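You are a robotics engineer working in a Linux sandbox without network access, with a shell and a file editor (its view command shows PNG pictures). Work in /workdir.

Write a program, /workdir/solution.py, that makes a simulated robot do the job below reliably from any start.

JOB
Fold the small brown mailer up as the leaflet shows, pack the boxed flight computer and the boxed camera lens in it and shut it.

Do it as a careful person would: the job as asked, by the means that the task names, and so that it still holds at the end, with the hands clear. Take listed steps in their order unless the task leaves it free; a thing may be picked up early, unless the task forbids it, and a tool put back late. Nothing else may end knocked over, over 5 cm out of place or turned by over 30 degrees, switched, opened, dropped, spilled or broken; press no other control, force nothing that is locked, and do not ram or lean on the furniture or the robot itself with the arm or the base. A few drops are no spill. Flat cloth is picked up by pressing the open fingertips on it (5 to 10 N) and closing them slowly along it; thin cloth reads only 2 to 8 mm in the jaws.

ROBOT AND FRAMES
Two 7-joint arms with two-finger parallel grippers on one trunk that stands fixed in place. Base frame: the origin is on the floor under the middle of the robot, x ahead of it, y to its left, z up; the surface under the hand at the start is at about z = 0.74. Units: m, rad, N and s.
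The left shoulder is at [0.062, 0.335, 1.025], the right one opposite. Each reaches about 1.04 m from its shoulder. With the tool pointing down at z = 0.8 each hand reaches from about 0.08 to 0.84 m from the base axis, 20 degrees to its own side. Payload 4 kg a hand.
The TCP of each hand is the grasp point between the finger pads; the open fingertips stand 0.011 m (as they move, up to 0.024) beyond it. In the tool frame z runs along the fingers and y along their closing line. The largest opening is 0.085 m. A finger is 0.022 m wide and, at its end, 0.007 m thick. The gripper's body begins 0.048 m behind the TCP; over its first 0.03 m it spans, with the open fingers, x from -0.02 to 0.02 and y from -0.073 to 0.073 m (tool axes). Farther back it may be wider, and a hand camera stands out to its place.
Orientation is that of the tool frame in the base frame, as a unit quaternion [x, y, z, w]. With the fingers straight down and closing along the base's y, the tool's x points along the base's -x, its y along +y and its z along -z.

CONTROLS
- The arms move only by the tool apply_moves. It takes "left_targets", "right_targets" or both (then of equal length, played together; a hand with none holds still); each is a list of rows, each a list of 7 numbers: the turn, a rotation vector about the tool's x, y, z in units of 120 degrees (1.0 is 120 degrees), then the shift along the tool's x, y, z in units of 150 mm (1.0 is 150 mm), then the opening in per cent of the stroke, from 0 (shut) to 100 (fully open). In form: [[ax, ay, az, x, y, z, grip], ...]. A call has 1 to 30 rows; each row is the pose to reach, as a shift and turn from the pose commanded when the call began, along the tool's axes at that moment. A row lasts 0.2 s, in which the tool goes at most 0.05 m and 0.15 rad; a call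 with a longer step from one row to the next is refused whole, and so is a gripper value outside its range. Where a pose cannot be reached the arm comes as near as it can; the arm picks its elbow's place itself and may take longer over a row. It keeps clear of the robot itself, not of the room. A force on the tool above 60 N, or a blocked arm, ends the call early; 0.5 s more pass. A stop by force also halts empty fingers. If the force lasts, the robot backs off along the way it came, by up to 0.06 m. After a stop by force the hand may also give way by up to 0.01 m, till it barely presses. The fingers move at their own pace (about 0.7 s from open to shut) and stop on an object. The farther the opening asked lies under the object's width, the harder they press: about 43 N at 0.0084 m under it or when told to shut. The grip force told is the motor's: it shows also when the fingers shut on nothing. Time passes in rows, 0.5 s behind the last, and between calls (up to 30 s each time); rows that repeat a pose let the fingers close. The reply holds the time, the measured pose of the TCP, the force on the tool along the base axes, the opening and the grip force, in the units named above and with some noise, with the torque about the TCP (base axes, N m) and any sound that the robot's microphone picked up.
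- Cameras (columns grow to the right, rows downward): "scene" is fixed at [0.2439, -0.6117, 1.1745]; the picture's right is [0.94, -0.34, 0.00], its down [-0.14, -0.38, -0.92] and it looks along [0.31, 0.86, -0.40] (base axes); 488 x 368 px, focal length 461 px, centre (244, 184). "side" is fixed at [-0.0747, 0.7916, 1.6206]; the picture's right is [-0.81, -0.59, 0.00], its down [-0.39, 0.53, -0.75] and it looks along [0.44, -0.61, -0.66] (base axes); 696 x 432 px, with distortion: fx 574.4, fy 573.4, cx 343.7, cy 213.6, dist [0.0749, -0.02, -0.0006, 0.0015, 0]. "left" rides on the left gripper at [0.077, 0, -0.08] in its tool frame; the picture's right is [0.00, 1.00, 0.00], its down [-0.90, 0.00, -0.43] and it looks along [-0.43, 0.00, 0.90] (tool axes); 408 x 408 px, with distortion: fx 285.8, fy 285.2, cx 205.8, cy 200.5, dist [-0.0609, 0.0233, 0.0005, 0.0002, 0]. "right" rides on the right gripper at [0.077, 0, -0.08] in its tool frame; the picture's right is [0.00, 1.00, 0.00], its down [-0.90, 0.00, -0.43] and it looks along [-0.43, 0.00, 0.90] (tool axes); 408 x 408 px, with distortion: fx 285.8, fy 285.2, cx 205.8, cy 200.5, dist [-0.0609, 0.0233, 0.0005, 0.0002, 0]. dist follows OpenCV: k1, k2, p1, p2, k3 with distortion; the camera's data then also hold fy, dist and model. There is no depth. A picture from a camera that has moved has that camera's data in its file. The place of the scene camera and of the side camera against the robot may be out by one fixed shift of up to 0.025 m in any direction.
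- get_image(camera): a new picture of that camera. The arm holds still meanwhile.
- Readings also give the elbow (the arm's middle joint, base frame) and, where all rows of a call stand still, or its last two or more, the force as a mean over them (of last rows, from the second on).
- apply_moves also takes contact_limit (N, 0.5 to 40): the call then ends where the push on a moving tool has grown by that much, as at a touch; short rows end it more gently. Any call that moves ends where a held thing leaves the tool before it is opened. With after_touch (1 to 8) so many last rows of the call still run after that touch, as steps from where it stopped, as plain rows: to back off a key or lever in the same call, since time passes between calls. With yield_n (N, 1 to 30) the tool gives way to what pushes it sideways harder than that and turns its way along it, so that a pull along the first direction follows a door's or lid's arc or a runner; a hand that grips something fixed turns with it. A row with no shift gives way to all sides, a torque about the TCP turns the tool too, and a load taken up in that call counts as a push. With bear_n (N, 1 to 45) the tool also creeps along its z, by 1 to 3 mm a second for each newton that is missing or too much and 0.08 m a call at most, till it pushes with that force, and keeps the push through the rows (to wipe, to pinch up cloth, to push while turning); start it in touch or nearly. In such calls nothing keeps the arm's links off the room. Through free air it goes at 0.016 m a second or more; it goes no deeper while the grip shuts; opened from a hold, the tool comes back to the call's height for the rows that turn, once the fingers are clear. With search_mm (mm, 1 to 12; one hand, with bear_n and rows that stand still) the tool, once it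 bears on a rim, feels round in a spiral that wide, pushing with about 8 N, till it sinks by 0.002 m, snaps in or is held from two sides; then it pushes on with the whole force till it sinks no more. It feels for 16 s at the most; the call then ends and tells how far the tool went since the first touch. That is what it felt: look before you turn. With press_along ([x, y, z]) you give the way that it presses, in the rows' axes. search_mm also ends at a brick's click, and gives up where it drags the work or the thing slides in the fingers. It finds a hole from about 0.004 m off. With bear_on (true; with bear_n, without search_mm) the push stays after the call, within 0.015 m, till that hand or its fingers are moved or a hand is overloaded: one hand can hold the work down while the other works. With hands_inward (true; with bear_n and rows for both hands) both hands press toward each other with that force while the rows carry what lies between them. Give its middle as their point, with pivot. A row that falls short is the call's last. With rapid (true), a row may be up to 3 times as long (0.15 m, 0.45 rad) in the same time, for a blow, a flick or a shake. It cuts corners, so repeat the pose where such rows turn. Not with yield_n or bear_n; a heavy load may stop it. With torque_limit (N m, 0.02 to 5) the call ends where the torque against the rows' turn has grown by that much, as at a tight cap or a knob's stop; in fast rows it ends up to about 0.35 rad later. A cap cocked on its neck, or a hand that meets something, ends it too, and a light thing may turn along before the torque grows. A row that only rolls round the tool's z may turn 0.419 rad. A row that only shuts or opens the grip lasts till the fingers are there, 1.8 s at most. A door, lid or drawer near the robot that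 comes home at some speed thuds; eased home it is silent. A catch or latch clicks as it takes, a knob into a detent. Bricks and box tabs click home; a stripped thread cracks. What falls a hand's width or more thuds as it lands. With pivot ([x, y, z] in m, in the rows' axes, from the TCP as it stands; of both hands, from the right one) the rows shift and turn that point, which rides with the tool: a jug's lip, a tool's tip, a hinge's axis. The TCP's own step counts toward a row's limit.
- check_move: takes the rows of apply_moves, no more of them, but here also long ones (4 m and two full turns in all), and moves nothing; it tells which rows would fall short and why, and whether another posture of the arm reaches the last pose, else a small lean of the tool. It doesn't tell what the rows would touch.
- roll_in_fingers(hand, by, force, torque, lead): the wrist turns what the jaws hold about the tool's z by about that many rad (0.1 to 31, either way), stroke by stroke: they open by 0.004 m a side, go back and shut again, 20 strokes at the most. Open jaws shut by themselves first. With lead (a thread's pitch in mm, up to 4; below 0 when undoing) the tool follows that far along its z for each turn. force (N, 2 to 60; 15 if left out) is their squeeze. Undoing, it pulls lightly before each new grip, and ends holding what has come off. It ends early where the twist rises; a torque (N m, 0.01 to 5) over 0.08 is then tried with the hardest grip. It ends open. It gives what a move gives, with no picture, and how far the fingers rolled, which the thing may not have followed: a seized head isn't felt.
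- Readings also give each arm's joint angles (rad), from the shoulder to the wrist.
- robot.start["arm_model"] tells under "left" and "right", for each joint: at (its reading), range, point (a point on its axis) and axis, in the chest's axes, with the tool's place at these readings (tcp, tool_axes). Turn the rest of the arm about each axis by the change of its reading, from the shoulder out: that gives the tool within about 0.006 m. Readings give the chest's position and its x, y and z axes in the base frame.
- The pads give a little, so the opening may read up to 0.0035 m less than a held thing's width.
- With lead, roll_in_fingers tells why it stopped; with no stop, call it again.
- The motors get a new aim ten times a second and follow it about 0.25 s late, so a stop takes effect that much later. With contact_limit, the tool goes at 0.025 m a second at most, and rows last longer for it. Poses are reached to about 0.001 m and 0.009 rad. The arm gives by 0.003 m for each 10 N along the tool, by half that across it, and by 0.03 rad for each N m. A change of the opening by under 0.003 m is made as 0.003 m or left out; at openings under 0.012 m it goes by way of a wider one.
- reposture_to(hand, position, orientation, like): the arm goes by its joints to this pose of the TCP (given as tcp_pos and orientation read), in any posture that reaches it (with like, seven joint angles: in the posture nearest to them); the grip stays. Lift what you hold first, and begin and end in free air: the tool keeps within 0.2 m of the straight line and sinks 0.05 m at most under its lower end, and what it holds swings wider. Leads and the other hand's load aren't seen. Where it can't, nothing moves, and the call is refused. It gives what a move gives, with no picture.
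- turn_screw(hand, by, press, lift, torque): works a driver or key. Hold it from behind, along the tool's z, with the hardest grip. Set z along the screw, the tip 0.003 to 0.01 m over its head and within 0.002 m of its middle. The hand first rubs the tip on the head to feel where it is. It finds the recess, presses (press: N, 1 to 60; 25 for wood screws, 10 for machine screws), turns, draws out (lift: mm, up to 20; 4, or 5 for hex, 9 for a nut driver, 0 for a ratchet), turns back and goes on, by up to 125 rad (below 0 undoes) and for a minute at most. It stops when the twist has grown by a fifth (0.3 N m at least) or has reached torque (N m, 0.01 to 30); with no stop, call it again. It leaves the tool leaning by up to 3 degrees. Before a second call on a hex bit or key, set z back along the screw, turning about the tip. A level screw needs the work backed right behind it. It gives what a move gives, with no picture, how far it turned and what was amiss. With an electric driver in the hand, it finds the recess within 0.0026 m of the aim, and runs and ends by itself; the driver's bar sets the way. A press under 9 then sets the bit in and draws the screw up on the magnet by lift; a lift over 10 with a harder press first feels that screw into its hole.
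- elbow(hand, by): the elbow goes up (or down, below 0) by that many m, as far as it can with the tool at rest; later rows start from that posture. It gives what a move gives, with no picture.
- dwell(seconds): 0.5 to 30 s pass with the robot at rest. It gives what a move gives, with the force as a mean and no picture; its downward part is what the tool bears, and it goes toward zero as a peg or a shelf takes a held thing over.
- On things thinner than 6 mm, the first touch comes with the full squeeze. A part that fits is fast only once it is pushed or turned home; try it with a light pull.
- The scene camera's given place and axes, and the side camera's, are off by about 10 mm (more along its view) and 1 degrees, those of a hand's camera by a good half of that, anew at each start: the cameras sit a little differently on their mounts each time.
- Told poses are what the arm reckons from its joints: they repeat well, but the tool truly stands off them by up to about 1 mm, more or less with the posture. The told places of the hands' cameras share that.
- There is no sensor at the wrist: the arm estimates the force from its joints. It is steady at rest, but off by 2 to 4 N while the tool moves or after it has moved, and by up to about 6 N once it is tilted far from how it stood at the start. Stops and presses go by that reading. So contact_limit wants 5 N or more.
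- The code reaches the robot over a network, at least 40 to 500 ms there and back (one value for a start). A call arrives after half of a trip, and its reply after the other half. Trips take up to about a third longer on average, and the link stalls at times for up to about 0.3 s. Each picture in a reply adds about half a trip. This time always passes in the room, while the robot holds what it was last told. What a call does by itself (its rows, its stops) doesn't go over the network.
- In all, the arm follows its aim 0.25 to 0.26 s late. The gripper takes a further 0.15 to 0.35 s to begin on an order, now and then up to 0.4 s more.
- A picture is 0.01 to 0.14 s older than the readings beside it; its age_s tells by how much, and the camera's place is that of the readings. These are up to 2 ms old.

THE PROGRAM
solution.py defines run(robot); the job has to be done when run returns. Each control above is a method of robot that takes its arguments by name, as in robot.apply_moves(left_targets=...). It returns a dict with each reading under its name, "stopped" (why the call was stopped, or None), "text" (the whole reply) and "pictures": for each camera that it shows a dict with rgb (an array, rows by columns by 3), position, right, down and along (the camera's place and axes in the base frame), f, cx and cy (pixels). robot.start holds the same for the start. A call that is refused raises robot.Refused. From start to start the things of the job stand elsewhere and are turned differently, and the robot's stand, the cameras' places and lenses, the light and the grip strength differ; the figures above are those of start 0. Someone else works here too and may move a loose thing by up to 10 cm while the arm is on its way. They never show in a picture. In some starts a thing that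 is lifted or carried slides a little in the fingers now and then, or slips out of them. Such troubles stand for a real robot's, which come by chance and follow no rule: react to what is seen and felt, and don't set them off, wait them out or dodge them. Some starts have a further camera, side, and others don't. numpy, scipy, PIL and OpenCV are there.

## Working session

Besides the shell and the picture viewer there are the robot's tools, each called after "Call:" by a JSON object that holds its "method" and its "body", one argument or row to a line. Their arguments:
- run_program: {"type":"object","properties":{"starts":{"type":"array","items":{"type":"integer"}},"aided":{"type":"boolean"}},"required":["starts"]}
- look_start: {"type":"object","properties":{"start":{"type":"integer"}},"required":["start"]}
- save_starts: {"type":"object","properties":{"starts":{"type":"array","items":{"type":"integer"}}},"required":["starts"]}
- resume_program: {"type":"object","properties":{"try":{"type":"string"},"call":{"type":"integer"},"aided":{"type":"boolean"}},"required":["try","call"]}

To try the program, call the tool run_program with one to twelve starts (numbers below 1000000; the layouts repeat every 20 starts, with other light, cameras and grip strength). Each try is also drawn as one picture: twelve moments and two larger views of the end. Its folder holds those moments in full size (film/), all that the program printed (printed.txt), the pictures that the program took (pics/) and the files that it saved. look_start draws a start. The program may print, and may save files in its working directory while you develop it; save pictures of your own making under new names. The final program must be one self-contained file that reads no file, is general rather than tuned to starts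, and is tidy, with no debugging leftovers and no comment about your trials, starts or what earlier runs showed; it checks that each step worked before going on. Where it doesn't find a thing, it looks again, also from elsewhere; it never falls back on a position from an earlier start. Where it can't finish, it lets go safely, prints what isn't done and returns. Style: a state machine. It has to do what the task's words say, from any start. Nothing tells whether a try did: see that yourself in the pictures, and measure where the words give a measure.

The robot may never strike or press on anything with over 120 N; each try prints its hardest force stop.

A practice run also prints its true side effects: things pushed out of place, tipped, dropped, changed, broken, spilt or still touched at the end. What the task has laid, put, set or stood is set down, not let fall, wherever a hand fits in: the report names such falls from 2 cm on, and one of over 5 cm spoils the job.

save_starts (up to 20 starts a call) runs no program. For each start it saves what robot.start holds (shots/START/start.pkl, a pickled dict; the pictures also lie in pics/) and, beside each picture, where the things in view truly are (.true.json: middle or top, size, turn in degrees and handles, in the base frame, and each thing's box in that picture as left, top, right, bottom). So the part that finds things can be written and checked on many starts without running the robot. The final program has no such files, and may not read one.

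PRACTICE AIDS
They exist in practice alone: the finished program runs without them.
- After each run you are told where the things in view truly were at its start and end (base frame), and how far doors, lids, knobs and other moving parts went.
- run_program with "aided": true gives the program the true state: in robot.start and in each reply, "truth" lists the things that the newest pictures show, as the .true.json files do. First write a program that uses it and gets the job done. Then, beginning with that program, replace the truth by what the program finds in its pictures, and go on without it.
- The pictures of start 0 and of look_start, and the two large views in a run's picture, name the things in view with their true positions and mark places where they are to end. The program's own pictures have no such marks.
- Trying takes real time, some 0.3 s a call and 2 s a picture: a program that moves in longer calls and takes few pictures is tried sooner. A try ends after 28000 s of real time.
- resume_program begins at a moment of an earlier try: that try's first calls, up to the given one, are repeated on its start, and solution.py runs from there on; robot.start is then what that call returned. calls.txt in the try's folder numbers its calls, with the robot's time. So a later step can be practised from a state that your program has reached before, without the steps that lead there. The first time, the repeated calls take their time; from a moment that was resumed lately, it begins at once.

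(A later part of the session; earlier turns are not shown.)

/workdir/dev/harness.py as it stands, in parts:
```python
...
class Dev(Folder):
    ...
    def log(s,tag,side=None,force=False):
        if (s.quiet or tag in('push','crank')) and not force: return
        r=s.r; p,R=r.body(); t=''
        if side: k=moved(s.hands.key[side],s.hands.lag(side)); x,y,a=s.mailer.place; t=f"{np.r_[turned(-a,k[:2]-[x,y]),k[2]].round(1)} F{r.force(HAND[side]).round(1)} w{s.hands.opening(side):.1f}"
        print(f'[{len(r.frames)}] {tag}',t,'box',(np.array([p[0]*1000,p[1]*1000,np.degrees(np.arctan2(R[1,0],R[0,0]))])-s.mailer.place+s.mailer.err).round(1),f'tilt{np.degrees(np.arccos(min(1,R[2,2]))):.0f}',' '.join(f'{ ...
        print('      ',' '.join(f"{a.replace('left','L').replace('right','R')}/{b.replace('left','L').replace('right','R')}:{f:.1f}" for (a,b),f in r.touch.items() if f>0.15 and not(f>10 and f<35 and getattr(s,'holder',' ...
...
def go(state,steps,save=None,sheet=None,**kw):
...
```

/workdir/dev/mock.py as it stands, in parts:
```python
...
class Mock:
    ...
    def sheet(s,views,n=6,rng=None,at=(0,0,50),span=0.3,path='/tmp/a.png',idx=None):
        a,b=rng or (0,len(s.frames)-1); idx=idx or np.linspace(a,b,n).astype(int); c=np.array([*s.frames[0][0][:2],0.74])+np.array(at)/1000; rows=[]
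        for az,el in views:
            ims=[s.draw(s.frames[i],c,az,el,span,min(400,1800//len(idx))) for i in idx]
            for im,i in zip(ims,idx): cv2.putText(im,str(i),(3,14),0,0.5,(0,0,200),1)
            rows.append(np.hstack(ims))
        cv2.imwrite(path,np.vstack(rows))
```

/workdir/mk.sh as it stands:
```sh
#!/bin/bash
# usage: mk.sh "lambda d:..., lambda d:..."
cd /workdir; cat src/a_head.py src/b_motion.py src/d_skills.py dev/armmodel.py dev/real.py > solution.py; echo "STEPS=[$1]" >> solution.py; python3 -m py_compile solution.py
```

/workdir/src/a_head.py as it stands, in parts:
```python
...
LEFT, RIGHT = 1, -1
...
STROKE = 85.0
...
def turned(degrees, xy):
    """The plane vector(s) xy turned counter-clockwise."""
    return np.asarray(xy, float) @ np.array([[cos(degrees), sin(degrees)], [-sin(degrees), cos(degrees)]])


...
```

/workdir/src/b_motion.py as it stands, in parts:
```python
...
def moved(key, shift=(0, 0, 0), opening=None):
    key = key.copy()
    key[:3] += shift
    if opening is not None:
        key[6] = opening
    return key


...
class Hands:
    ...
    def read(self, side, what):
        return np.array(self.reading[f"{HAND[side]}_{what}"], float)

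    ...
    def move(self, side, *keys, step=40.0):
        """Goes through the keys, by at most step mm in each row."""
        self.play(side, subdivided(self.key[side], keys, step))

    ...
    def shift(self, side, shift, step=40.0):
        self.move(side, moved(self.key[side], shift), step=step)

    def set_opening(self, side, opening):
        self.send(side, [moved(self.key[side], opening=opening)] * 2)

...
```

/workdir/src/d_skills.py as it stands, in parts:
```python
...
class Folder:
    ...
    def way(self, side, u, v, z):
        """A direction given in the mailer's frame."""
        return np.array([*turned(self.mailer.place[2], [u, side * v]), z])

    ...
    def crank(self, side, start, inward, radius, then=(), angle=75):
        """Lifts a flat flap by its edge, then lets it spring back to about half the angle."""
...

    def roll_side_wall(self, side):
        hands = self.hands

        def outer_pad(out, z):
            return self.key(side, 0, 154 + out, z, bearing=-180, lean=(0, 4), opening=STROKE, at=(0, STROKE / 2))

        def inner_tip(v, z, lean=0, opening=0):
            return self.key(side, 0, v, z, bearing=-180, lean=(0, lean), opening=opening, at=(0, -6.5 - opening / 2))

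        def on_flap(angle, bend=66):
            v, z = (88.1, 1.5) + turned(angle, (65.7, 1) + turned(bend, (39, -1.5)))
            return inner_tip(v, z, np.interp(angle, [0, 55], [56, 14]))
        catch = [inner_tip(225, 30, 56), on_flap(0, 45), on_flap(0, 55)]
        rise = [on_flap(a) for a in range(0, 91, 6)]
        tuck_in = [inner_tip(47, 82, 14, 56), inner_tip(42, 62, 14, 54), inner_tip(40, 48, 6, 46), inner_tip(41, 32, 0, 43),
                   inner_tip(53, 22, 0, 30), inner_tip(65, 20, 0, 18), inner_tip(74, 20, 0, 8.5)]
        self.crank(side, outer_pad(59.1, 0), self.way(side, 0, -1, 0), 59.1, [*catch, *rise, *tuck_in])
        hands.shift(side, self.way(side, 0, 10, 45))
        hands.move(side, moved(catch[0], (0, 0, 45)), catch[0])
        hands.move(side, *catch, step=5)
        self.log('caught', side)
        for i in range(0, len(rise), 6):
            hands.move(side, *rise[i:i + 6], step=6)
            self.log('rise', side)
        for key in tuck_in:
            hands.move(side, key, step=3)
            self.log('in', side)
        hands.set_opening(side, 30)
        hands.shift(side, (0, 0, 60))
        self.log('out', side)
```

```bash
cd /workdir; cat dev/mock.py dev/harness.py; ls runs runs/025* | head -80
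```

```text
"""My own rough stand-in (mailer + two floating grippers), for designing motions."""
import numpy as np, mujoco, cv2, pickle, copy
from scipy.spatial.transform import Rotation as Rot
class Refused(Exception): pass
def rect(u0,u1,v0,v1): return [(u0,v0),(u1,v0),(u1,v1),(u0,v1)]
# name: parent, pivot(u,v), axis, crease length, polygons
PAN={'base':(None,(0,0),None,0,[rect(-51.4,51.4,-88.1,88.1)]),
 'fw':('base',(-51.4,0),(0,1,0),170,[rect(-110.7,-51.4,-84.8,-10),rect(-110.7,-51.4,10,84.8),rect(-101,-51.4,-10,10)]),
 'bw':('base',(51.4,0),(0,-1,0),170,[rect(51.4,110.6,-84.8,84.8)]),
 'l':('bw',(110.6,0),(0,-1,0),154,[rect(110.6,210.1,-77.2,77.2)]),
 't':('l',(210.1,0),(0,-1,0),144,[[(210.1,-72),(239,-72),(256.7,-64.7),(264,-47),(264,47),(256.7,64.7),(239,72),(210.1,72)]])}
for n,s in(('l',1),('r',-1)):
    m=lambda P:[(u,s*v) for u,v in P]
    ear=[(54.4,84.8),(54.4,128.7),(58.4,132.7),(92,132.7),(106.5,113),(109.5,84.8)]
    PAN[n+'fe']=('fw',(-80,s*84.8),(s,0,0),55,[m([(-u,v) for u,v in ear])])
    PAN[n+'be']=('bw',(80,s*84.8),(s,0,0),55,[m(ear)])
    PAN[n+'ow']=('base',(0,s*88.1),(s,0,0),106,[m(rect(-52.9,52.9,88.1,147.3))])
    PAN[n+'wt']=(n+'ow',(0,s*147.3),(s,0,0),100,[m(rect(-50,50,147.3,154))])
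    PAN[n+'iw']=(n+'wt',(0,s*154),(s,0,0),98,[m([(-49,154),(49,154),(46.4,210.8),(-46.4,210.8)])])
    PAN[n+'lw']=('l',(160,s*77.2),(s,0,0),90,[m([(113.6,77.2),(117.8,90),(123,99.3),(133,110.6),(143.5,118.8),(159,126.5),(188,126.5),(204,77.2)])])
HINGES=[n for n in PAN if n!='base']
def fmt(a): return ' '.join(f'{x:.6f}' for x in np.ravel(a))
def tipz(w): return -77.7+np.sqrt(57.5**2-(w/2-5.7)**2)+44.5
def linkage(w):
    zt=tipz(w); a=np.array([13.2,-77.7]); b=np.array([w/2+7.5,zt-44.5]); c=np.array([w/2+25.5,zt-51]); o=np.array([30.6,-83.7])
    t=np.interp(w,[0,20,40,60,85],[0.8,0.63,0.46,0.27,0]); d=o+np.array([31.5*np.cos(t)+3.7*np.sin(t),31.5*np.sin(t)-3.7*np.cos(t)])
    return (a,b),(c,d),(o,d)
def build(mu_pad,mu_card):
    meshes=[]
    def mesh(P,attr):
        n=f'm{len(meshes)}'; meshes.append(f'<mesh name="{n}" vertex="{fmt(np.array(P)/1000)}"/>'); return f'<geom type="mesh" mesh="{n}" {attr}/>'
    def body(n):
        par,pv,ax,L,polys=PAN[n]; pv=np.array(pv,float); s=f'<body name="{n}" pos="{fmt([*(pv-PAN[par][1])/1000,0]) if par else "0.4 0 0.7415"}">'
        s+=f'<joint name="{n}" axis="{fmt(ax)}" range="-178 178" armature="4e-6" damping="0.002" stiffness="0.5"/>' if par else '<freejoint name="box"/>'
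        for i,P in enumerate(polys):
            P=np.array(P)-pv; at=f'name="{n}#{i}" class="card"'
            if len(P)==4 and len(set(P[:,0].round(3)))==2 and len(set(P[:,1].round(3)))==2: s+=f'<geom type="box" pos="{fmt([*P.mean(0)/1000,0])}" size="{fmt([*np.ptp(P,axis=0)/2000,0.0015])}" {at}/>'
            else: s+=mesh([(*p,z) for p in P for z in(-1.5,1.5)],at)
        return s+''.join(body(k) for k in PAN if PAN[k][0]==n)+'</body>'
    def hand(h):
        g=lambda n:f'name="{h}.{n}" class="hand"'
        bx=lambda n,c,z,e='0 0 0':f'<geom type="box" pos="{fmt(np.array(c)/1000)}" size="{fmt(np.array(z)/1000)}" euler="{e}" {g(n)}/>'
        s=f'<body name="{h}" gravcomp="1"><inertial pos="0 0 0" mass="3" diaginertia=".03 .03 .03"/>'
        s+=''.join(f'<joint name="{h}{i}" type="slide" axis="{fmt(np.eye(3)[i])}" stiffness="3500" damping="200"/>' for i in range(3))
        s+=f'<joint name="{h}r" type="ball" stiffness="33" damping="2"/>'
        s+=mesh([(x,y,-48) for x in(-15,15) for y in(-18,18)]+[(x,y,-80) for x in(-15,15) for y in(-42,42)]+[(37.5*np.cos(a),37.5*np.sin(a),z) for a in np.arange(12)*np.pi/6 for z in(-103,-200)],g('palm'))
        s+=bx('plug',(-43,0,-101),(11,17,18))+bx('cam',(80,0,-96),(12.5,12.5,12.5),'0 -25 0')+bx('stalk',(53,0,-112),(19,5,4),'0 -25 0')+bx('vis',(59,0,-152),(23,45,13))
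        s+=f'<geom type="capsule" fromto="0 0 -0.225 0 0 -0.31" size="0.045" {g("wrist")}/>'
        for k,sg in(('p',1),('n',-1)):
            s+=bx('knuckle'+k,(0,0,0),(19.5,6,33))+bx('coupler'+k,(0,0,0),(13.5,5.5,29))+bx('driver'+k,(0,0,0),(13,6,20))
            s+=f'<body name="{h}{k}" gravcomp="1"><inertial pos="0 0 0" mass=".1" diaginertia="1e-4 1e-4 1e-4"/><joint name="{h}{k}y" type="slide" axis="0 {sg} 0" stiffness="14000" damping="80"/><joint name="{h}{k}z" type="slide" axis="0 0 1" stiffness="40000" damping="130"/>'
            s+=bx('pad'+k,(0,sg*3.25,-18.75),(11,3.25,18.75))
            s+=mesh([(x,sg*y,-6) for x in(-11,11) for y in(6.5,10)]+[(x,sg*y,z) for x in(-13.5,13.5) for y,z in((2,-42),(2,-49),(30,-47),(30,-55))],g('back'+k))+'</body>'
        return s+'</body>'
    W=body('base')+hand('left')+hand('right')
    for n,sz,col in(('blue',(36,26,8.5),'.1 .2 .9 1'),('red',(28,23,8.5),'.9 .1 .1 1')):
        W+=f'<body name="{n}" pos="0.4 {0.32 if n=="blue" else -0.32} 0.7486"><freejoint name="{n}"/><geom name="{n}" type="box" size="{fmt(np.array(sz)/1000)}" mass="0.04" class="card" rgba="{col}"/></body>'
    return f'''<mujoco><option timestep="0.001" tolerance="1e-7" integrator="implicitfast" cone="elliptic" impratio="40"><flag midphase="disable"/></option>
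<default><geom solref="0.003 1" solimp="0.99 0.999 0.001" margin="0"/><default class="card"><geom density="170" friction="{mu_card}" rgba=".8 .6 .4 1"/></default><default class="hand"><geom priority="2" friction="{mu_pad}" rgba=".45 .45 .5 1"/></default></default>
<asset>{''.join(meshes)}</asset><worldbody><geom name="table" type="plane" size="1 1 .1" pos="0 0 0.74" priority="1" friction="0.3" rgba=".9 .9 .8 1"/>{W}</worldbody>
<contact>{''.join(f'<exclude body1="{h}p" body2="{h}n"/>' for h in('left','right'))}{''.join(f'<exclude body1="base" body2="{n}"/>' for n in('lfe','rfe','lbe','rbe'))}</contact>
<equality>{''.join(f'<connect name="{n}" body1="{n}iw" body2="base" anchor="0 {s*0.058} 0" active="false" solref="0.01 1"/>' for n,s in(('l',1),('r',-1)))}</equality></mujoco>'''
class Mock:
    Refused=Refused
    def __init__(s,mu_pad=0.9,mu_card=0.4,x=0.4,y=0.0,yaw=0):
        s.m=m=mujoco.MjModel.from_xml_string(build(mu_pad,mu_card)); s.d=d=mujoco.MjData(m)
        s.hj=np.array([m.joint(n).id for n in HINGES]); s.hq=m.jnt_qposadr[s.hj]; s.My=np.array([PAN[n][3]*0.0012 for n in HINGES])
        for i in range(m.ngeom):
            if m.geom(i).name.split('.')[-1][:4] in('knuc','coup','driv'): m.geom_sameframe[i]=0
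        s.S=dict(rest=np.zeros(len(HINGES)),work=np.zeros(len(HINGES)),cmd={},w={},wc={},bear={},peak=np.zeros(len(HINGES)))
        d.qpos[:7]=[x,y,0.7415,np.cos(yaw/2),0,0,np.sin(yaw/2)]
        for h,yy in(('left',0.3),('right',-0.3)):
            s.S['w'][h]=s.S['wc'][h]=85.; s.put(h,np.array([0.35,yy,1.05]),np.diag([1.,-1,-1]))
        s.touch={}; s.frames=[]; s.advance(50); s.start=s.reply()
    def put(s,h,p,R):
        s.S['cmd'][h]=(p,R); s.aim(h,p,R); a=s.m.joint(h+'0').qposadr[0]; s.d.qpos[a:a+11]=s.m.qpos_spring[a:a+11]
    def aim(s,h,p,R):
        m=s.m; a=m.joint(h+'0').qposadr[0]; q=np.zeros(4); mujoco.mju_mat2Quat(q,np.ascontiguousarray(R).ravel()); w=s.S['w'][h]
        wa=s.width(h) if s.d.time>0 else w; zt=tipz(np.clip(wa,0,85))/1000
        m.qpos_spring[a:a+11]=[*p,*q,w/2000,zt,w/2000,zt]
        if abs(wa-s.S.get('shape'+h,-9))>0.3:
            s.S['shape'+h]=wa
            for k,sg in(('p',1),('n',-1)):
                for n,(A,B) in zip(('knuckle','coupler','driver'),linkage(np.clip(wa,0,85))):
                    g=m.geom(f'{h}.{n}{k}'); c=(A+B)/2000; g.pos[:]=[0,sg*c[0],c[1]]; t=np.arctan2(-sg*(B-A)[0],(B-A)[1]); g.quat[:]=[np.cos(t/2),np.sin(t/2),0,0]
    def width(s,h): a=s.m.joint(h+'0').qposadr[0]; return (s.d.qpos[a+7]+s.d.qpos[a+9])*1000
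    def pose(s,h): b=s.d.body(h); return b.xpos.copy(),b.xmat.reshape(3,3).copy()
    def force(s,h): a=s.m.joint(h+'0').dofadr[0]; return s.d.qfrc_constraint[a:a+3].copy()
    def advance(s,n=10):
        m,d,S=s.m,s.d,s.S
        for i in range(n//10):
            th=np.degrees(d.qpos[s.hq]); sb=np.interp(S['work'],[0,5.6,29,34,44,58,67,74,94],[15,16.4,31,37,46,57,63,67,68]); e=th-S['rest']; ex=np.sign(e)*np.maximum(abs(e)-sb,0)*0.5
            S['rest']+=ex; S['work']+=abs(ex); S['peak']=np.maximum(S['peak'],th); m.qpos_spring[s.hq]=np.radians(S['rest']); m.jnt_stiffness[s.hj]=s.My/np.radians(sb)
            mujoco.mj_step(m,d,10)
        for k,(n,sg) in enumerate((('l',1),('r',-1))):
            if not d.eq_active[k]:
                b,B=d.body(n+'iw'),d.body('base'); p=B.xmat.reshape(3,3).T@(b.xpos+b.xmat.reshape(3,3)@[0,sg*0.058,0]-B.xpos)
                if np.linalg.norm(p-[0,sg*0.0814,0.0012])<0.002: m.eq_data[k,3:6]=[0,sg*0.0814,0.0012]; d.eq_active[k]=1; s.sound='click'
    def contacts(s):
        f=np.zeros(6); out={}
        for i in range(s.d.ncon):
            c=s.d.contact[i]; mujoco.mj_contactForce(s.m,s.d,i,f); k=tuple(sorted(s.m.geom(g).name.split('#')[0] for g in c.geom))
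            if f[0]>0.02 and not('table' in k and '.' not in k[0]+k[1]): out[k]=out.get(k,0)+f[0]
        return out
    def reply(s,stopped=None):
        o=dict(stopped=stopped,text=getattr(s,'sound',''),clock=s.d.time,pictures={}); s.sound=''
        for h in('left','right'):
            p,R=s.pose(h); o.update({h+'_tcp_pos':list(p),h+'_orientation':list(Rot.from_matrix(R).as_quat()),h+'_force':s.force(h),h+'_moment':np.zeros(3),h+'_grip_width':s.width(h)/1000,h+'_grasp_force':0,h+'_joint angles':[0]*7})
        return o
    def angles(s): return dict(zip(HINGES,np.degrees(s.d.qpos[s.hq])))
    def body(s,n='base'):
        b=s.d.body(n); return b.xpos.copy(),b.xmat.reshape(3,3).copy()
    def apply_moves(s,left_targets=None,right_targets=None,contact_limit=None,bear_n=None,bear_on=False,press_along=None,**kw):
        S=s.S; T={h:np.array(t,float) for h,t in(('left',left_targets),('right',right_targets)) if t is not None}
        c0={h:S['cmd'][h] for h in T}; W={}; off={h:np.zeros(3) for h in T}; f0={h:s.force(h) for h in T}; stop=None
        for h,t in T.items():
            p0,R0=c0[h]; S['bear'].pop(h,None); assert 1<=len(t)<=30
            W[h]=[c0[h]]+[(p0+R0@r[3:6]*0.15,R0@Rot.from_rotvec(r[:3]*np.radians(120)).as_matrix()) for r in t]
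            for a,b in zip(W[h],W[h][1:]):
                if np.linalg.norm(a[0]-b[0])>0.0501 or Rot.from_matrix(a[1].T@b[1]).magnitude()>0.151: raise Refused('step too long')
        n=len(next(iter(T.values())))
        for i in range(n+2):
            j=min(i,n-1); K=20
            if contact_limit: K=max(20,int(max(np.linalg.norm(W[h][j+1][0]-W[h][j][0]) for h in T)/0.00025))if i<n else 20
            rv={h:Rot.from_matrix(W[h][j][1].T@W[h][j+1][1]).as_rotvec() for h in T}
            for k in range(1,K+1):
                for h in T:
                    x=k/K if i<n else 1; a,b=W[h][j],W[h][j+1]
                    if bear_n:
                        dr=c0[h][1]@(press_along if press_along is not None else [0,0,1]); dr/=np.linalg.norm(dr)
                        off[h]+=dr*np.clip((bear_n+s.force(h)@dr)*0.002,-0.02,0.02)*0.01
                    S['cmd'][h]=(a[0]+(b[0]-a[0])*x+off[h],a[1]@Rot.from_rotvec(rv[h]*x).as_matrix()); S['wc'][h]=T[h][j][6]*0.85
                    S['w'][h]=max(S['w'][h]+np.clip(S['wc'][h]-S['w'][h],-1.2,1.2),s.width(h)-6); s.aim(h,*S['cmd'][h])
                s.advance(10)
                if contact_limit and any(np.linalg.norm(s.force(h)-f0[h])>contact_limit for h in T): stop='touch'
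                if any(np.linalg.norm(s.force(h))>60 for h in T): stop='force'
                if stop: break
            for k,f in s.contacts().items(): s.touch[k]=max(s.touch.get(k,0),f)
            s.frames.append((s.d.qpos.copy(),s.m.geom_pos.copy(),s.m.geom_quat.copy()))
            if stop:
                for h in T: S['cmd'][h]=(s.pose(h)[0],S['cmd'][h][1]); s.aim(h,*S['cmd'][h])
                s.advance(200); break
        return s.reply(stop)
    def reposture_to(s,hand,position,orientation,like=None):
        s.put(hand,np.array(position),Rot.from_quat(orientation).as_matrix()); s.advance(50); return s.reply()
    def get_image(s,camera): return dict(pictures={camera:None})
    def save(s): return dict(S=copy.deepcopy(s.S),qpos=s.d.qpos.copy(),qs=s.m.qpos_spring.copy(),eq=s.d.eq_active.copy(),ed=s.m.eq_data.copy(),gp=s.m.geom_pos.copy(),gq=s.m.geom_quat.copy())
    def load(s,o):
        s.S=copy.deepcopy(o['S']); s.d.qpos[:]=o['qpos']; s.d.qvel[:]=0; s.m.qpos_spring[:]=o['qs']; s.d.eq_active[:]=o['eq']; s.m.eq_data[:]=o['ed']; s.m.geom_pos[:]=o['gp']; s.m.geom_quat[:]=o['gq']; s.advance(10); s.start=s.reply()
    def draw(s,frame,at,az,el,span=0.3,N=330):
        m=copy.copy(s.m); d=mujoco.MjData(m); d.qpos[:],m.geom_pos[:],m.geom_quat[:]=frame; mujoco.mj_kinematics(m,d)
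        az,el=np.radians([az,el]); f=-np.array([np.cos(el)*np.cos(az),np.cos(el)*np.sin(az),np.sin(el)]); r=np.cross(f,[0,0,1]); r/=np.linalg.norm(r); dn=np.cross(f,r)
        im=np.full((N,N,3),245,'u1'); zb=np.full((N,N),9.); ids=np.zeros((N,N),int); X,Y=np.meshgrid(np.arange(N),np.arange(N)); k=0
        from scipy.spatial import ConvexHull
        for g in range(1,m.ngeom):
            t=m.geom_type[g]; z=m.geom_size[g]
            if t==7: a=m.mesh_vertadr[m.geom_dataid[g]]; V=m.mesh_vert[a:a+m.mesh_vertnum[m.geom_dataid[g]]].astype(float)
            elif t==6: V=np.array([[x,y,w] for x in(-1,1) for y in(-1,1) for w in(-1,1)])*z
            else: V=np.array([[z[0]*np.cos(a),z[0]*np.sin(a),w*(z[1]+z[0])] for a in np.arange(8)*np.pi/4 for w in(-1,1)])
            V=V@d.geom_xmat[g].reshape(3,3).T+d.geom_xpos[g]-at; Q=np.c_[V@r,V@dn,V@f]*N/span+[N/2,N/2,0]; H=ConvexHull(Q)
            for tri,eq in zip(H.simplices,H.equations):
                if eq[2]>-1e-3: continue
                mk=np.zeros((N,N),'u1'); cv2.fillConvexPoly(mk,np.round(Q[tri,:2]*16).astype('i4'),1,shift=4); i=np.nonzero(mk)
                Z=np.clip(-(eq[0]*X[i]+eq[1]*Y[i]+eq[3])/eq[2],Q[tri,2].min(),Q[tri,2].max())*span/N; ok=Z<zb[i]; i=(i[0][ok],i[1][ok]); zb[i]=Z[ok]; ids[i]=g
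                im[i]=m.geom_rgba[g,2::-1]*255*(0.55+0.45*abs(eq[:3]@[0.3,0.5,0.81]))
        im[1:,1:][(ids[1:,1:]!=ids[:-1,1:])|(ids[1:,1:]!=ids[1:,:-1])]=30
        return im
    def sheet(s,views,n=6,rng=None,at=(0,0,50),span=0.3,path='/tmp/a.png',idx=None):
        a,b=rng or (0,len(s.frames)-1); idx=idx or np.linspace(a,b,n).astype(int); c=np.array([*s.frames[0][0][:2],0.74])+np.array(at)/1000; rows=[]
        for az,el in views:
            ims=[s.draw(s.frames[i],c,az,el,span,min(400,1800//len(idx))) for i in idx]
            for im,i in zip(ims,idx): cv2.putText(im,str(i),(3,14),0,0.5,(0,0,200),1)
            rows.append(np.hstack(ims))
        cv2.imwrite(path,np.vstack(rows))
"""Runs skills on the mock.  exec'd after the src parts."""
import sys,pickle,time; sys.path.insert(0,'/workdir/dev')
import mock as MK
MK.np.set_printoptions(suppress=True,linewidth=200)
for f in('a_head','b_motion','d_skills'): exec(open(f'/workdir/src/{f}.py').read())
_S=pickle.load(open('/workdir/shots/0/start.pkl','rb'))
class ArmMock(MK.Mock):
    """adds least-norm joint tracking"""
    def setup(s):
        s.arms={h:Arm(_S['arm_model'][h],np.array(_S['chest position']),sd) for sd,h in HAND.items()}; s.worst={}
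    def as_key(s,h,p,R):
        H=Hands.__new__(Hands); H.reading={h+'_orientation':Rotation.from_matrix(R).as_quat(),h+'_tcp_pos':p,h+'_grip_width':0}
        return H.measured_key(1 if h=='left' else -1)
    def track(s,h,p,R,n=3):
        q,c=s.arms[h].reach(s.S['q'+h][None],s.as_key(h,p,R),n); s.S['q'+h]=q[0]
        if c[0]>s.worst.get(h,(0,))[0]: s.worst[h]=(round(c[0],2),q[0].round(2))
    def reply(s,stopped=None):
        o=super().reply(stopped); o['arm_model']=_S['arm_model']; o['chest position']=_S['chest position']
        if not hasattr(s,'arms'):
            s.setup()
            for h in s.arms: s.S['q'+h]=np.array([0.1,0.1,0,2,0,1.1,0]); s.track(h,*s.S['cmd'][h],20)
        for h in s.arms: o[h+'_joint angles']=s.S['q'+h]
        return o
    def apply_moves(s,**kw):
        c0=dict(s.S['cmd']); o=super().apply_moves(**kw)
        for h in s.arms:
            if h+'_targets' in kw:
                if not o['stopped']:
                    for r in np.array(kw[h+'_targets']): s.track(h,c0[h][0]+c0[h][1]@r[3:6]*0.15,c0[h][1]@rotation(r[:3]*120))
                s.track(h,*s.S['cmd'][h]); o[h+'_joint angles']=s.S['q'+h]
        return o
    def reposture_to(s,hand,position,orientation,like): print('   reposture',hand,np.round(like,2)); s.S['q'+hand]=np.array(like); return super().reposture_to(hand,position,orientation)
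class Truth:
    def __init__(s,r): s.r=r; s.err=np.zeros(3); s.update()
    def update(s):
        p,R=s.r.body(); s.place=np.array([p[0]*1000,p[1]*1000,np.degrees(np.arctan2(R[1,0],R[0,0]))])+s.err; s.angle=s.r.angles()
class Dev(Folder):
    quiet=False
    def __init__(s,state=None,**kw):
        s.r=ArmMock(**kw)
        if state: s.r.load(pickle.load(open(f'/tmp/st_{state}.pkl','rb')))
        s.hands=Hands(s.r); s.mailer=Truth(s.r); s.p0=s.mailer.place.copy()
        s.hands.note=lambda sd,*a: print('  ',HAND[sd],*a)
    def press_down(s,side,*a,**k): s.holder=HAND[side]; super().press_down(side,*a,**k)
    def look(s): s.mailer.update()
    def park(s,side): s.hands.park(side)
    def put(s,x): s.r.d.qpos[0]=x; s.r.advance(20)
    def save(s,n): pickle.dump(s.r.save(),open(f'/tmp/st_{n}.pkl','wb'))
    def log(s,tag,side=None,force=False):
        if (s.quiet or tag in('push','crank')) and not force: return
        r=s.r; p,R=r.body(); t=''
        if side: k=moved(s.hands.key[side],s.hands.lag(side)); x,y,a=s.mailer.place; t=f"{np.r_[turned(-a,k[:2]-[x,y]),k[2]].round(1)} F{r.force(HAND[side]).round(1)} w{s.hands.opening(side):.1f}"
        print(f'[{len(r.frames)}] {tag}',t,'box',(np.array([p[0]*1000,p[1]*1000,np.degrees(np.arctan2(R[1,0],R[0,0]))])-s.mailer.place+s.mailer.err).round(1),f'tilt{np.degrees(np.arccos(min(1,R[2,2]))):.0f}',' '.join(f'{k}{v:.0f}' for k,v in r.angles().items() if abs(v)>1.5),r.d.eq_active if r.d.eq_active.any() else '')
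        print('      ',' '.join(f"{a.replace('left','L').replace('right','R')}/{b.replace('left','L').replace('right','R')}:{f:.1f}" for (a,b),f in r.touch.items() if f>0.15 and not(f>10 and f<35 and getattr(s,'holder','#')+'.pad' in a+b))); r.touch={}
    def end(s): s.log('end',force=True); print('worst',s.r.worst,'time',round(s.r.d.time))

def go(state,steps,save=None,sheet=None,**kw):
    d=Dev(state,**kw); t=time.time()
    try:
        for f in steps:
            d.look(); f(d)
        if save: d.save(save)
    except StepFailed as e: print('FAILED',e)
    d.end(); print(f'{time.time()-t:.0f}s real')
    return d
runs:
002_start0
003_start6
004_start6
005_start6
006_start6
007_start6
008_start6
009_start6
010_start7
011_start6
012_start6
013_start6
014_start6
015_start6
016_start6
017_start6
018_start6
019_start6
020_start6
021_start6
022_start6
023_start6
024_start6
025_start6

runs/025_start6:
calls.txt
film
film.png
pics
printed.txt
solution.py
```

View /workdir/start0/pics/000_scene.png

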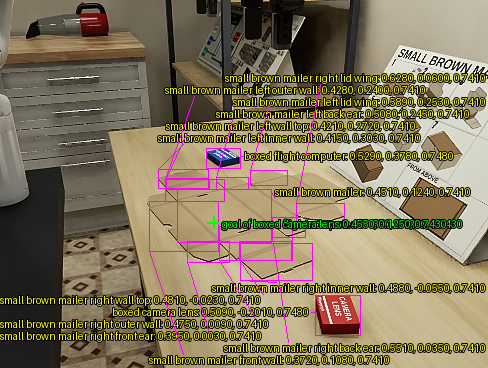

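View /workdir/runs/025_start6/film.png

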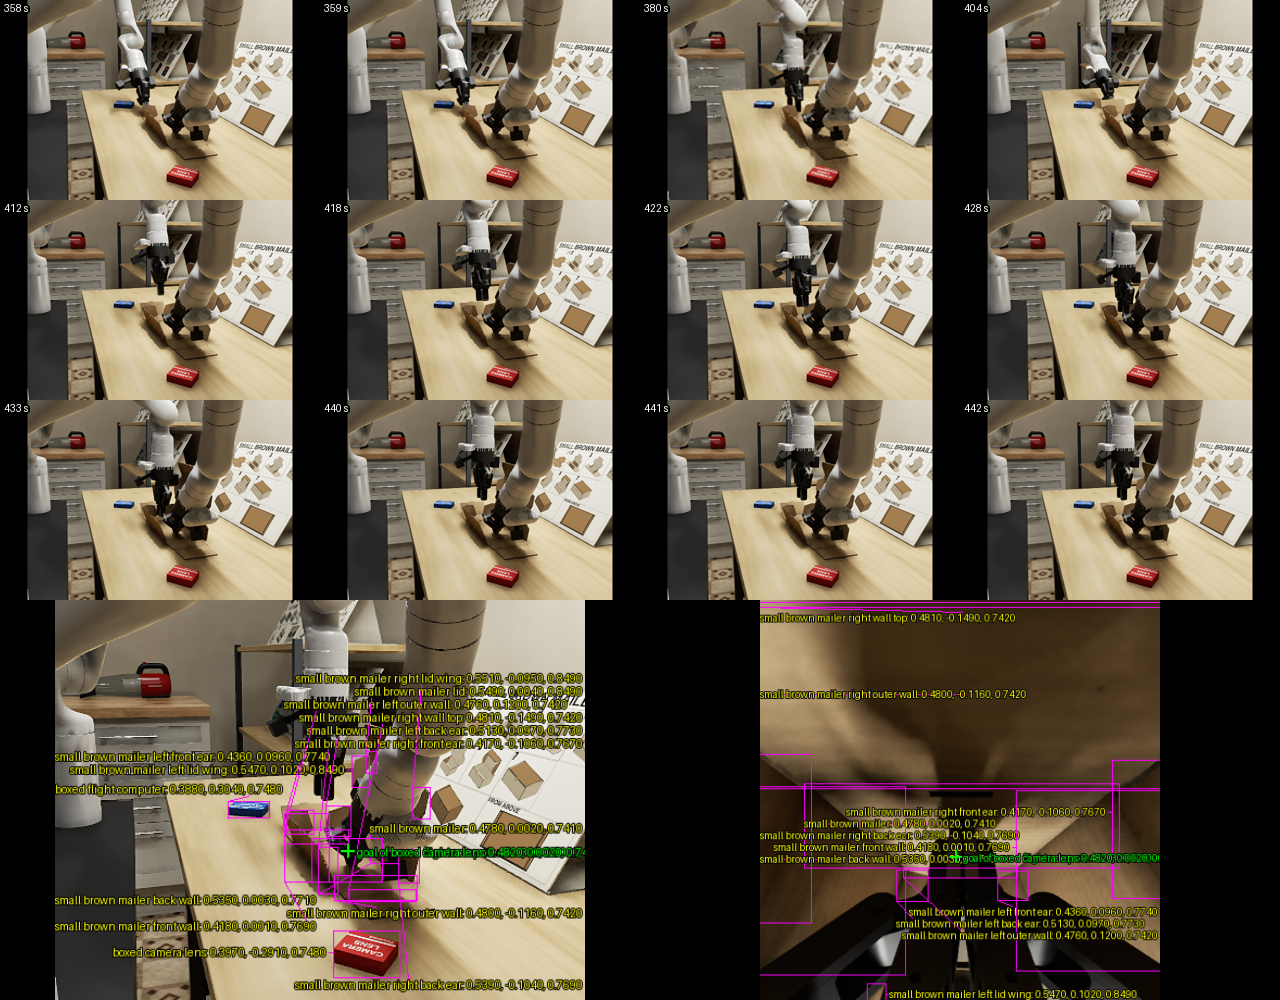

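```bash
cd /workdir; cat runs/025_start6/printed.txt; cat runs/024_start6/printed.txt; tail -30 runs/025_start6/calls.txt | cut -c1-200; ls runs/025_start6/pics | tail; ls pics
```

```text
   left approach 0.9 5.19
2 released [ -1 210  37] F[ 0 -1  0] w85 box [0 0 0]  bw74 fw72 lbe78 lfe77 liw41 rbe-5 rfe-8
3 caught [  1 177  34] F[-1  0 -1] w0 box [0 0 0]  bw74 fw72 lbe78 lfe77 liw49 low4 lwt3 rbe-5 rfe-8
4 rise [  1 142  74] F[1 0 0] w0 box [0 0 0]  bw74 fw72 lbe78 lfe77 liw76 low15 lwt9 rbe-5 rfe-8
5 rise [ 1 88 92] F[-1 -1  1] w0 box [0 0 0]  bw74 fw72 lbe78 lfe77 liw41 rbe-5 rfe-8
6 rise [ 0 52 85] F[1 0 1] w0 box [0 0 0]  bw74 fw72 lbe78 lfe77 rbe-5 rfe-8
7 in [ 1 47 82] F[ 0 -1  1] w57 box [0 0 0]  bw74 fw72 lbe78 lfe77 liw41 rbe-5 rfe-8
8 in [ 0 42 63] F[0 0 1] w54 box [0 0 0]  bw74 fw72 lbe78 lfe77 liw41 rbe-5 rfe-8
9 in [ 0 40 48] F[1 0 0] w46 box [1 0 0]  bw74 fw72 lbe78 lfe77 liw41 rbe-5 rfe-8
10 in [ 1 41 32] F[0 1 2] w43 box [1 0 0]  bw74 fw72 lbe78 lfe77 liw41 rbe-5 rfe-8
11 in [-3 53 23] F[-6  1  6] w30 box [1 0 0]  bw84 fw72 lbe80 lfe73 liw41 rbe-5 rfe-8
12 in [-3 65 21] F[-7  0  6] w18 box [1 0 0]  bw84 fw72 lbe80 lfe73 liw41 rbe-5 rfe-8
13 in [-3 73 21] F[-6  1  5] w9 box [1 0 0]  bw83 fw72 lbe81 lfe73 liw41 rbe-5 rfe-8
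14 out [ 1 74 80] F[0 1 0] w30 box [1 0 0]  bw80 fw72 lbe67 lfe64 rbe-5 rfe-8
16 end  box [0 0 0]  bw80 fw72 lbe67 lfe64 rbe-5 rfe-8
[478.   2.   1.] clock 440.0
   left approach 0.31 7.36
2 released [ -1 210  39] F[ 0 -1  0] w85 box [0 0 0]  bw74 fw72 lbe78 lfe77 liw40 rbe-5 rfe-8
3 caught [ -1 155  45] F[1 1 1] w0 box [0 0 0]  bw74 fw72 lbe78 lfe77 liw78 low4 lwt9 rbe-5 rfe-8
4 rise [ -1 121  75] F[0 1 1] w0 box [0 0 0]  bw74 fw72 lbe78 lfe77 liw81 low29 lwt10 rbe-5 rfe-8
5 rise [-1 72 82] F[-1  0  1] w0 box [0 0 0]  bw74 fw72 lbe78 lfe77 liw46 low12 rbe-5 rfe-8
6 rise [-1 42 78] F[0 0 1] w0 box [0 0 0]  bw74 fw72 lbe78 lfe77 low12 rbe-5 rfe-8
7 in [ 0 75 70] F[-1  0  0] w62 box [1 0 0]  bw74 fw72 lbe78 lfe77 liw46 low12 rbe-5 rfe-8
8 in [ 0 74 52] F[ 0 -1  1] w59 box [1 0 0]  bw74 fw72 lbe78 lfe77 liw46 low12 rbe-5 rfe-8
9 in [ 0 67 42] F[ 0 -1  1] w47 box [1 0 0]  bw74 fw72 lbe78 lfe77 liw46 low12 rbe-5 rfe-8
10 in [-1 68 27] F[0 0 1] w44 box [1 0 0]  bw74 fw72 lbe78 lfe74 liw46 low12 rbe-5 rfe-8
11 in [-3 75 21] F[-5  1  3] w31 box [1 0 0]  bw80 fw72 lbe78 lfe72 liw46 low12 rbe-5 rfe-8
12 in [-3 84 20] F[-6  0  4] w9 box [1 0 0]  bw80 fw72 lbe80 lfe72 liw46 low12 rbe-5 rfe-8
13 out [-1 84 81] F[-1 -1  0] w30 box [1 0 0]  bw79 fw72 lbe66 lfe65 liw46 low12 rbe-5 rfe-8
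15 end  box [0 0 0]  bw79 fw72 lbe66 lfe65 liw46 low12 rbe-5 rfe-8
[478.    2.    1.3] clock 442.5
165 395.0 s get_image
166 396.7 s apply_moves
167 399.7 s apply_moves
168 403.0 s apply_moves
169 403.5 s get_image
170 407.1 s apply_moves
171 407.6 s get_image
172 411.1 s apply_moves
173 411.5 s get_image
174 414.4 s apply_moves
175 414.9 s get_image
176 417.9 s apply_moves
177 418.3 s get_image
178 421.3 s apply_moves
179 421.8 s get_image
180 424.0 s apply_moves
181 424.6 s get_image
182 427.4 s apply_moves
183 427.8 s get_image
184 430.2 s apply_moves
185 430.6 s get_image
186 432.7 s apply_moves
187 433.2 s get_image
188 434.9 s apply_moves
189 435.4 s get_image
190 438.6 s apply_moves
191 440.0 s apply_moves
192 440.4 s get_image
193 441.1 s get_image
194 441.7 s get_image
228_scene.json
228_scene.png
230_scene.json
230_scene.png
233_scene.json
233_scene.png
234_scene.json
234_scene.png
235_scene.json
235_scene.png
```

```bash
cd /workdir; python3 - <<'E'
s=open('src/d_skills.py').read()
i=s.index("    def roll_side_wall")
s=s[:i]+'''    def roll_side_wall(self, side):
        hands = self.hands

        def outer_pad(out, z):
            return self.key(side, 0, 154 + out, z, bearing=-180, lean=(0, 4), opening=STROKE, at=(0, STROKE / 2))

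        def inner_pad(v, z, lean, opening=0):
            return self.key(side, 0, v, z, bearing=-180, lean=(0, lean), opening=opening, at=(0, -opening / 2))

        def at_fold(angle):
            lean = np.interp(angle, [0, 60], [54, 45])
            corner = (88.1, 1.5) + turned(angle, (np.interp(angle, [0, 30], [78, 74]), np.interp(angle, [0, 30], [12, 10])))
            return inner_pad(*corner + turned(-lean, (6.5, 0)), lean)
        catch = [inner_pad(225, 30, 54), inner_pad(190, 10, 54)]
        rise = [at_fold(a) for a in range(0, 89, 8)]
        wrap_over = [inner_pad(*p) for p in ((82, 77, 45, 26), (70, 80, 45, 37), (60, 79, 40, 45), (54, 66, 22, 42), (56, 50, 8, 37),
                                             (62, 38, 0, 30), (70, 30, 0, 21), (80, 28, 0, 9))]
        self.crank(side, outer_pad(59.1, 0), self.way(side, 0, -1, 0), 59.1, [*catch, *rise, *wrap_over])
        hands.shift(side, self.way(side, 0, 10, 45))
        hands.move(side, moved(catch[0], (0, 0, 45)), catch[0])
        hands.move(side, *catch, rise[0], step=5)
        self.log('caught', side)
        for i in range(0, len(rise), 4):
            hands.move(side, *rise[i:i + 4], step=6)
            self.log('rise', side)
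        for key in wrap_over:
            hands.move(side, key, step=3)
            self.log('in', side)
        hands.set_opening(side, 30)
        hands.shift(side, (0, 0, 60))
        self.log('out', side)
'''
open('src/d_skills.py','w').write(s)
E
cat > /tmp/t.py <<'E'
exec(open('/workdir/dev/harness.py').read())
d=go('ears',[lambda d:d.log('s'),lambda d:d.roll_side_wall(LEFT)],mu_pad=0.5)
n=len(d.r.frames); print(n)
d.r.sheet([(180,5),(130,35)],n=8,rng=(n-150,n-8),at=(0,100,60),span=0.25)
E
python3 /tmp/t.py
```

```text
[0] s  box [0. 0. 0.] tilt0 fw75 bw74 t52 lfe79 lbe79 rfe-10 rbe-14 
       
   left approach 0.84 2.02
   reposture left [ 0.93  0.29  1.13  1.79  2.79 -1.26  0.32]
[111] released [  0.  209.5  36.3] F[0. 0. 0.] w85.0 box [-0.  -1.3 -0. ] tilt0 fw75 bw74 t52 lfe79 lbe79 liw37 rfe-10 rbe-14 
       base/R.padp:15.1 base/R.padn:15.1 L.padp/table:6.1 L.padp/liw:12.3
[144] caught [ -0.  170.1   8.2] F[-0.   0.7 -0. ] w-0.0 box [ 0.  -1.2 -0. ] tilt0 fw75 bw74 t52 lfe79 lbe79 low4 lwt4 liw47 rfe-10 rbe-14 
       base/R.padp:15.0 base/R.padn:15.0 L.backn/liw:0.8
[153] rise [ -0.  157.1  36.3] F[ 0.   2.7 -0.4] w-0.1 box [ 0.  -1.2 -0. ] tilt0 fw75 bw74 t52 lfe79 lbe79 low20 lwt7 liw52 rfe-10 rbe-14 
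       base/R.padp:15.0 base/R.padn:15.0 L.backn/liw:1.6 L.padn/liw:2.7
[163] rise [ -0.  126.6  64.3] F[-0.   2.8  1.8] w-0.1 box [ 0.  -1.2 -0. ] tilt0 fw75 bw74 t52 lfe79 lbe79 low51 lwt8 liw56 rfe-10 rbe-14 
       base/R.padp:15.0 base/R.padn:15.0 L.padn/liw:3.4
[173] rise [-0.  85.9 72.9] F[-0.   2.   5.7] w-0.0 box [ 0.  -1.2 -0. ] tilt0 fw74 bw72 t52 lfe89 lbe89 low87 lwt4 liw43 rfe-10 rbe-14 
       base/R.padp:15.0 base/R.padn:15.0 L.padn/liw:3.5 lfe/low:0.2 lbe/low:0.2 L.padp/liw:8.1
[178] in [-0.  82.5 77.7] F[0.  1.5 2.2] w26.0 box [ 0.  -1.2 -0. ] tilt0 fw74 bw73 t52 lfe88 lbe87 low84 lwt6 liw50 rfe-10 rbe-14 
       base/R.padp:15.0 base/R.padn:15.0 lfe/low:0.2 lbe/low:0.2 L.padp/liw:3.0 L.padn/liw:3.0
[185] in [-0.  70.5 80.4] F[0.  1.6 0.9] w37.0 box [ 0.  -1.2 -0. ] tilt0 fw74 bw73 t52 lfe90 lbe90 low90 lwt6 liw49 rfe-10 rbe-14 
       base/R.padp:15.0 base/R.padn:15.0 lfe/low:0.3 lbe/low:0.3 L.padn/liw:2.3
[191] in [-0.  60.6 79.5] F[0.  1.8 1.5] w45.0 box [ 0.  -1.2 -0. ] tilt0 fw74 bw73 t52 lfe91 lbe91 low90 lwt9 liw57 rfe-10 rbe-14 
       base/R.padp:15.0 base/R.padn:15.0 lfe/low:0.2 lbe/low:0.2 L.padn/liw:2.1 lfe/lwt:0.4 lbe/lwt:0.5
[198] in [-0.  54.5 67.1] F[0.  1.6 3.5] w42.0 box [ 0.  -1.2 -0. ] tilt0 fw75 bw73 t52 lfe94 lbe93 low91 lwt19 liw72 rfe-10 rbe-14 
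       base/R.padp:15.0 base/R.padn:15.0 lfe/lwt:0.5 lbe/lwt:0.6 L.padn/liw:3.6 lfe/low:1.0 lbe/low:0.4
[206] in [ 0.  56.  51.2] F[ 0.  -0.2  3.9] w37.1 box [ 0.  -1.2 -0. ] tilt0 fw75 bw74 t52 lfe89 lbe88 low87 lwt47 liw74 rfe-10 rbe-14 
       base/R.padp:15.0 base/R.padn:15.0 lfe/lwt:0.6 lbe/lwt:0.7 L.padn/liw:3.8 lfe/low:0.4 lbe/low:0.4 lbe/liw:2.0
[213] in [ 0.  61.1 40.3] F[-0.1 -3.2  7.5] w30.2 box [ 0.  -1.2 -0. ] tilt0 fw75 bw74 t52 lfe89 lbe89 low89 lwt41 liw100 rfe-10 rbe-14 
       base/R.padp:15.0 base/R.padn:15.0 lfe/low:1.7 lbe/low:1.6 lbe/liw:24.4 L.padn/liw:7.5 lfe/liw:14.0 lbe/lwt:19.6 lfe/lwt:10.0
[219] in [ 0.  67.6 35.6] F[-0.2 -8.4 19.3] w23.0 box [ 0.  -1.1 -0. ] tilt0 fw75 bw74 t52 lfe89 lbe89 low89 lwt40 liw112 rfe-10 rbe-14 
       base/R.padp:15.0 base/R.padn:15.0 lfe/low:4.8 lfe/lwt:68.0 lfe/liw:69.2 lbe/low:4.0 lbe/lwt:120.2 lbe/liw:114.5 L.padn/liw:23.8 L.padp/low:10.9
[225] in [ 0.  75.8 34.3] F[ -0.3 -14.7  21.8] w19.6 box [ 0.  -0.6 -0. ] tilt0 fw75 bw75 t52 lfe89 lbe89 low89 lwt41 liw117 rfe-10 rbe-14 
       base/R.padp:15.0 base/R.padn:15.0 lfe/low:12.7 lfe/lwt:157.2 lfe/liw:151.7 lbe/low:9.6 lbe/lwt:270.5 lbe/liw:239.9 L.padp/low:35.0 L.padn/liw:47.7
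[233] out [-0.  80.1 88.1] F[0.  0.1 0. ] w30.0 box [ 0.1  1.4 -0. ] tilt0 fw75 bw74 t52 lfe79 lbe79 low48 lwt22 liw63 rfe-10 rbe-14 
       base/R.padp:15.1 base/R.padn:15.0 lfe/low:4.7 lfe/lwt:50.6 lfe/liw:56.9 lbe/low:4.3 lbe/lwt:86.6 lbe/liw:88.6 L.padn/liw:17.5
[233] end  box [ 0.1  1.4 -0. ] tilt0 fw75 bw74 t52 lfe79 lbe79 low48 lwt22 liw63 rfe-10 rbe-14 
       
worst {'left': (np.float64(0.96), array([ 1.05,  0.82,  0.8 ,  1.78,  2.39, -0.87,  0.12])), 'right': (np.float64(0.06), array([ 0.11, -0.03,  0.01,  1.87,  0.  ,  1.29, -0.1 ]))} time 47
11s real
233
```

```bash
cd /workdir; ./mk.sh "lambda d:d.roll_side_wall(LEFT)"
```

```text
(no output)
```

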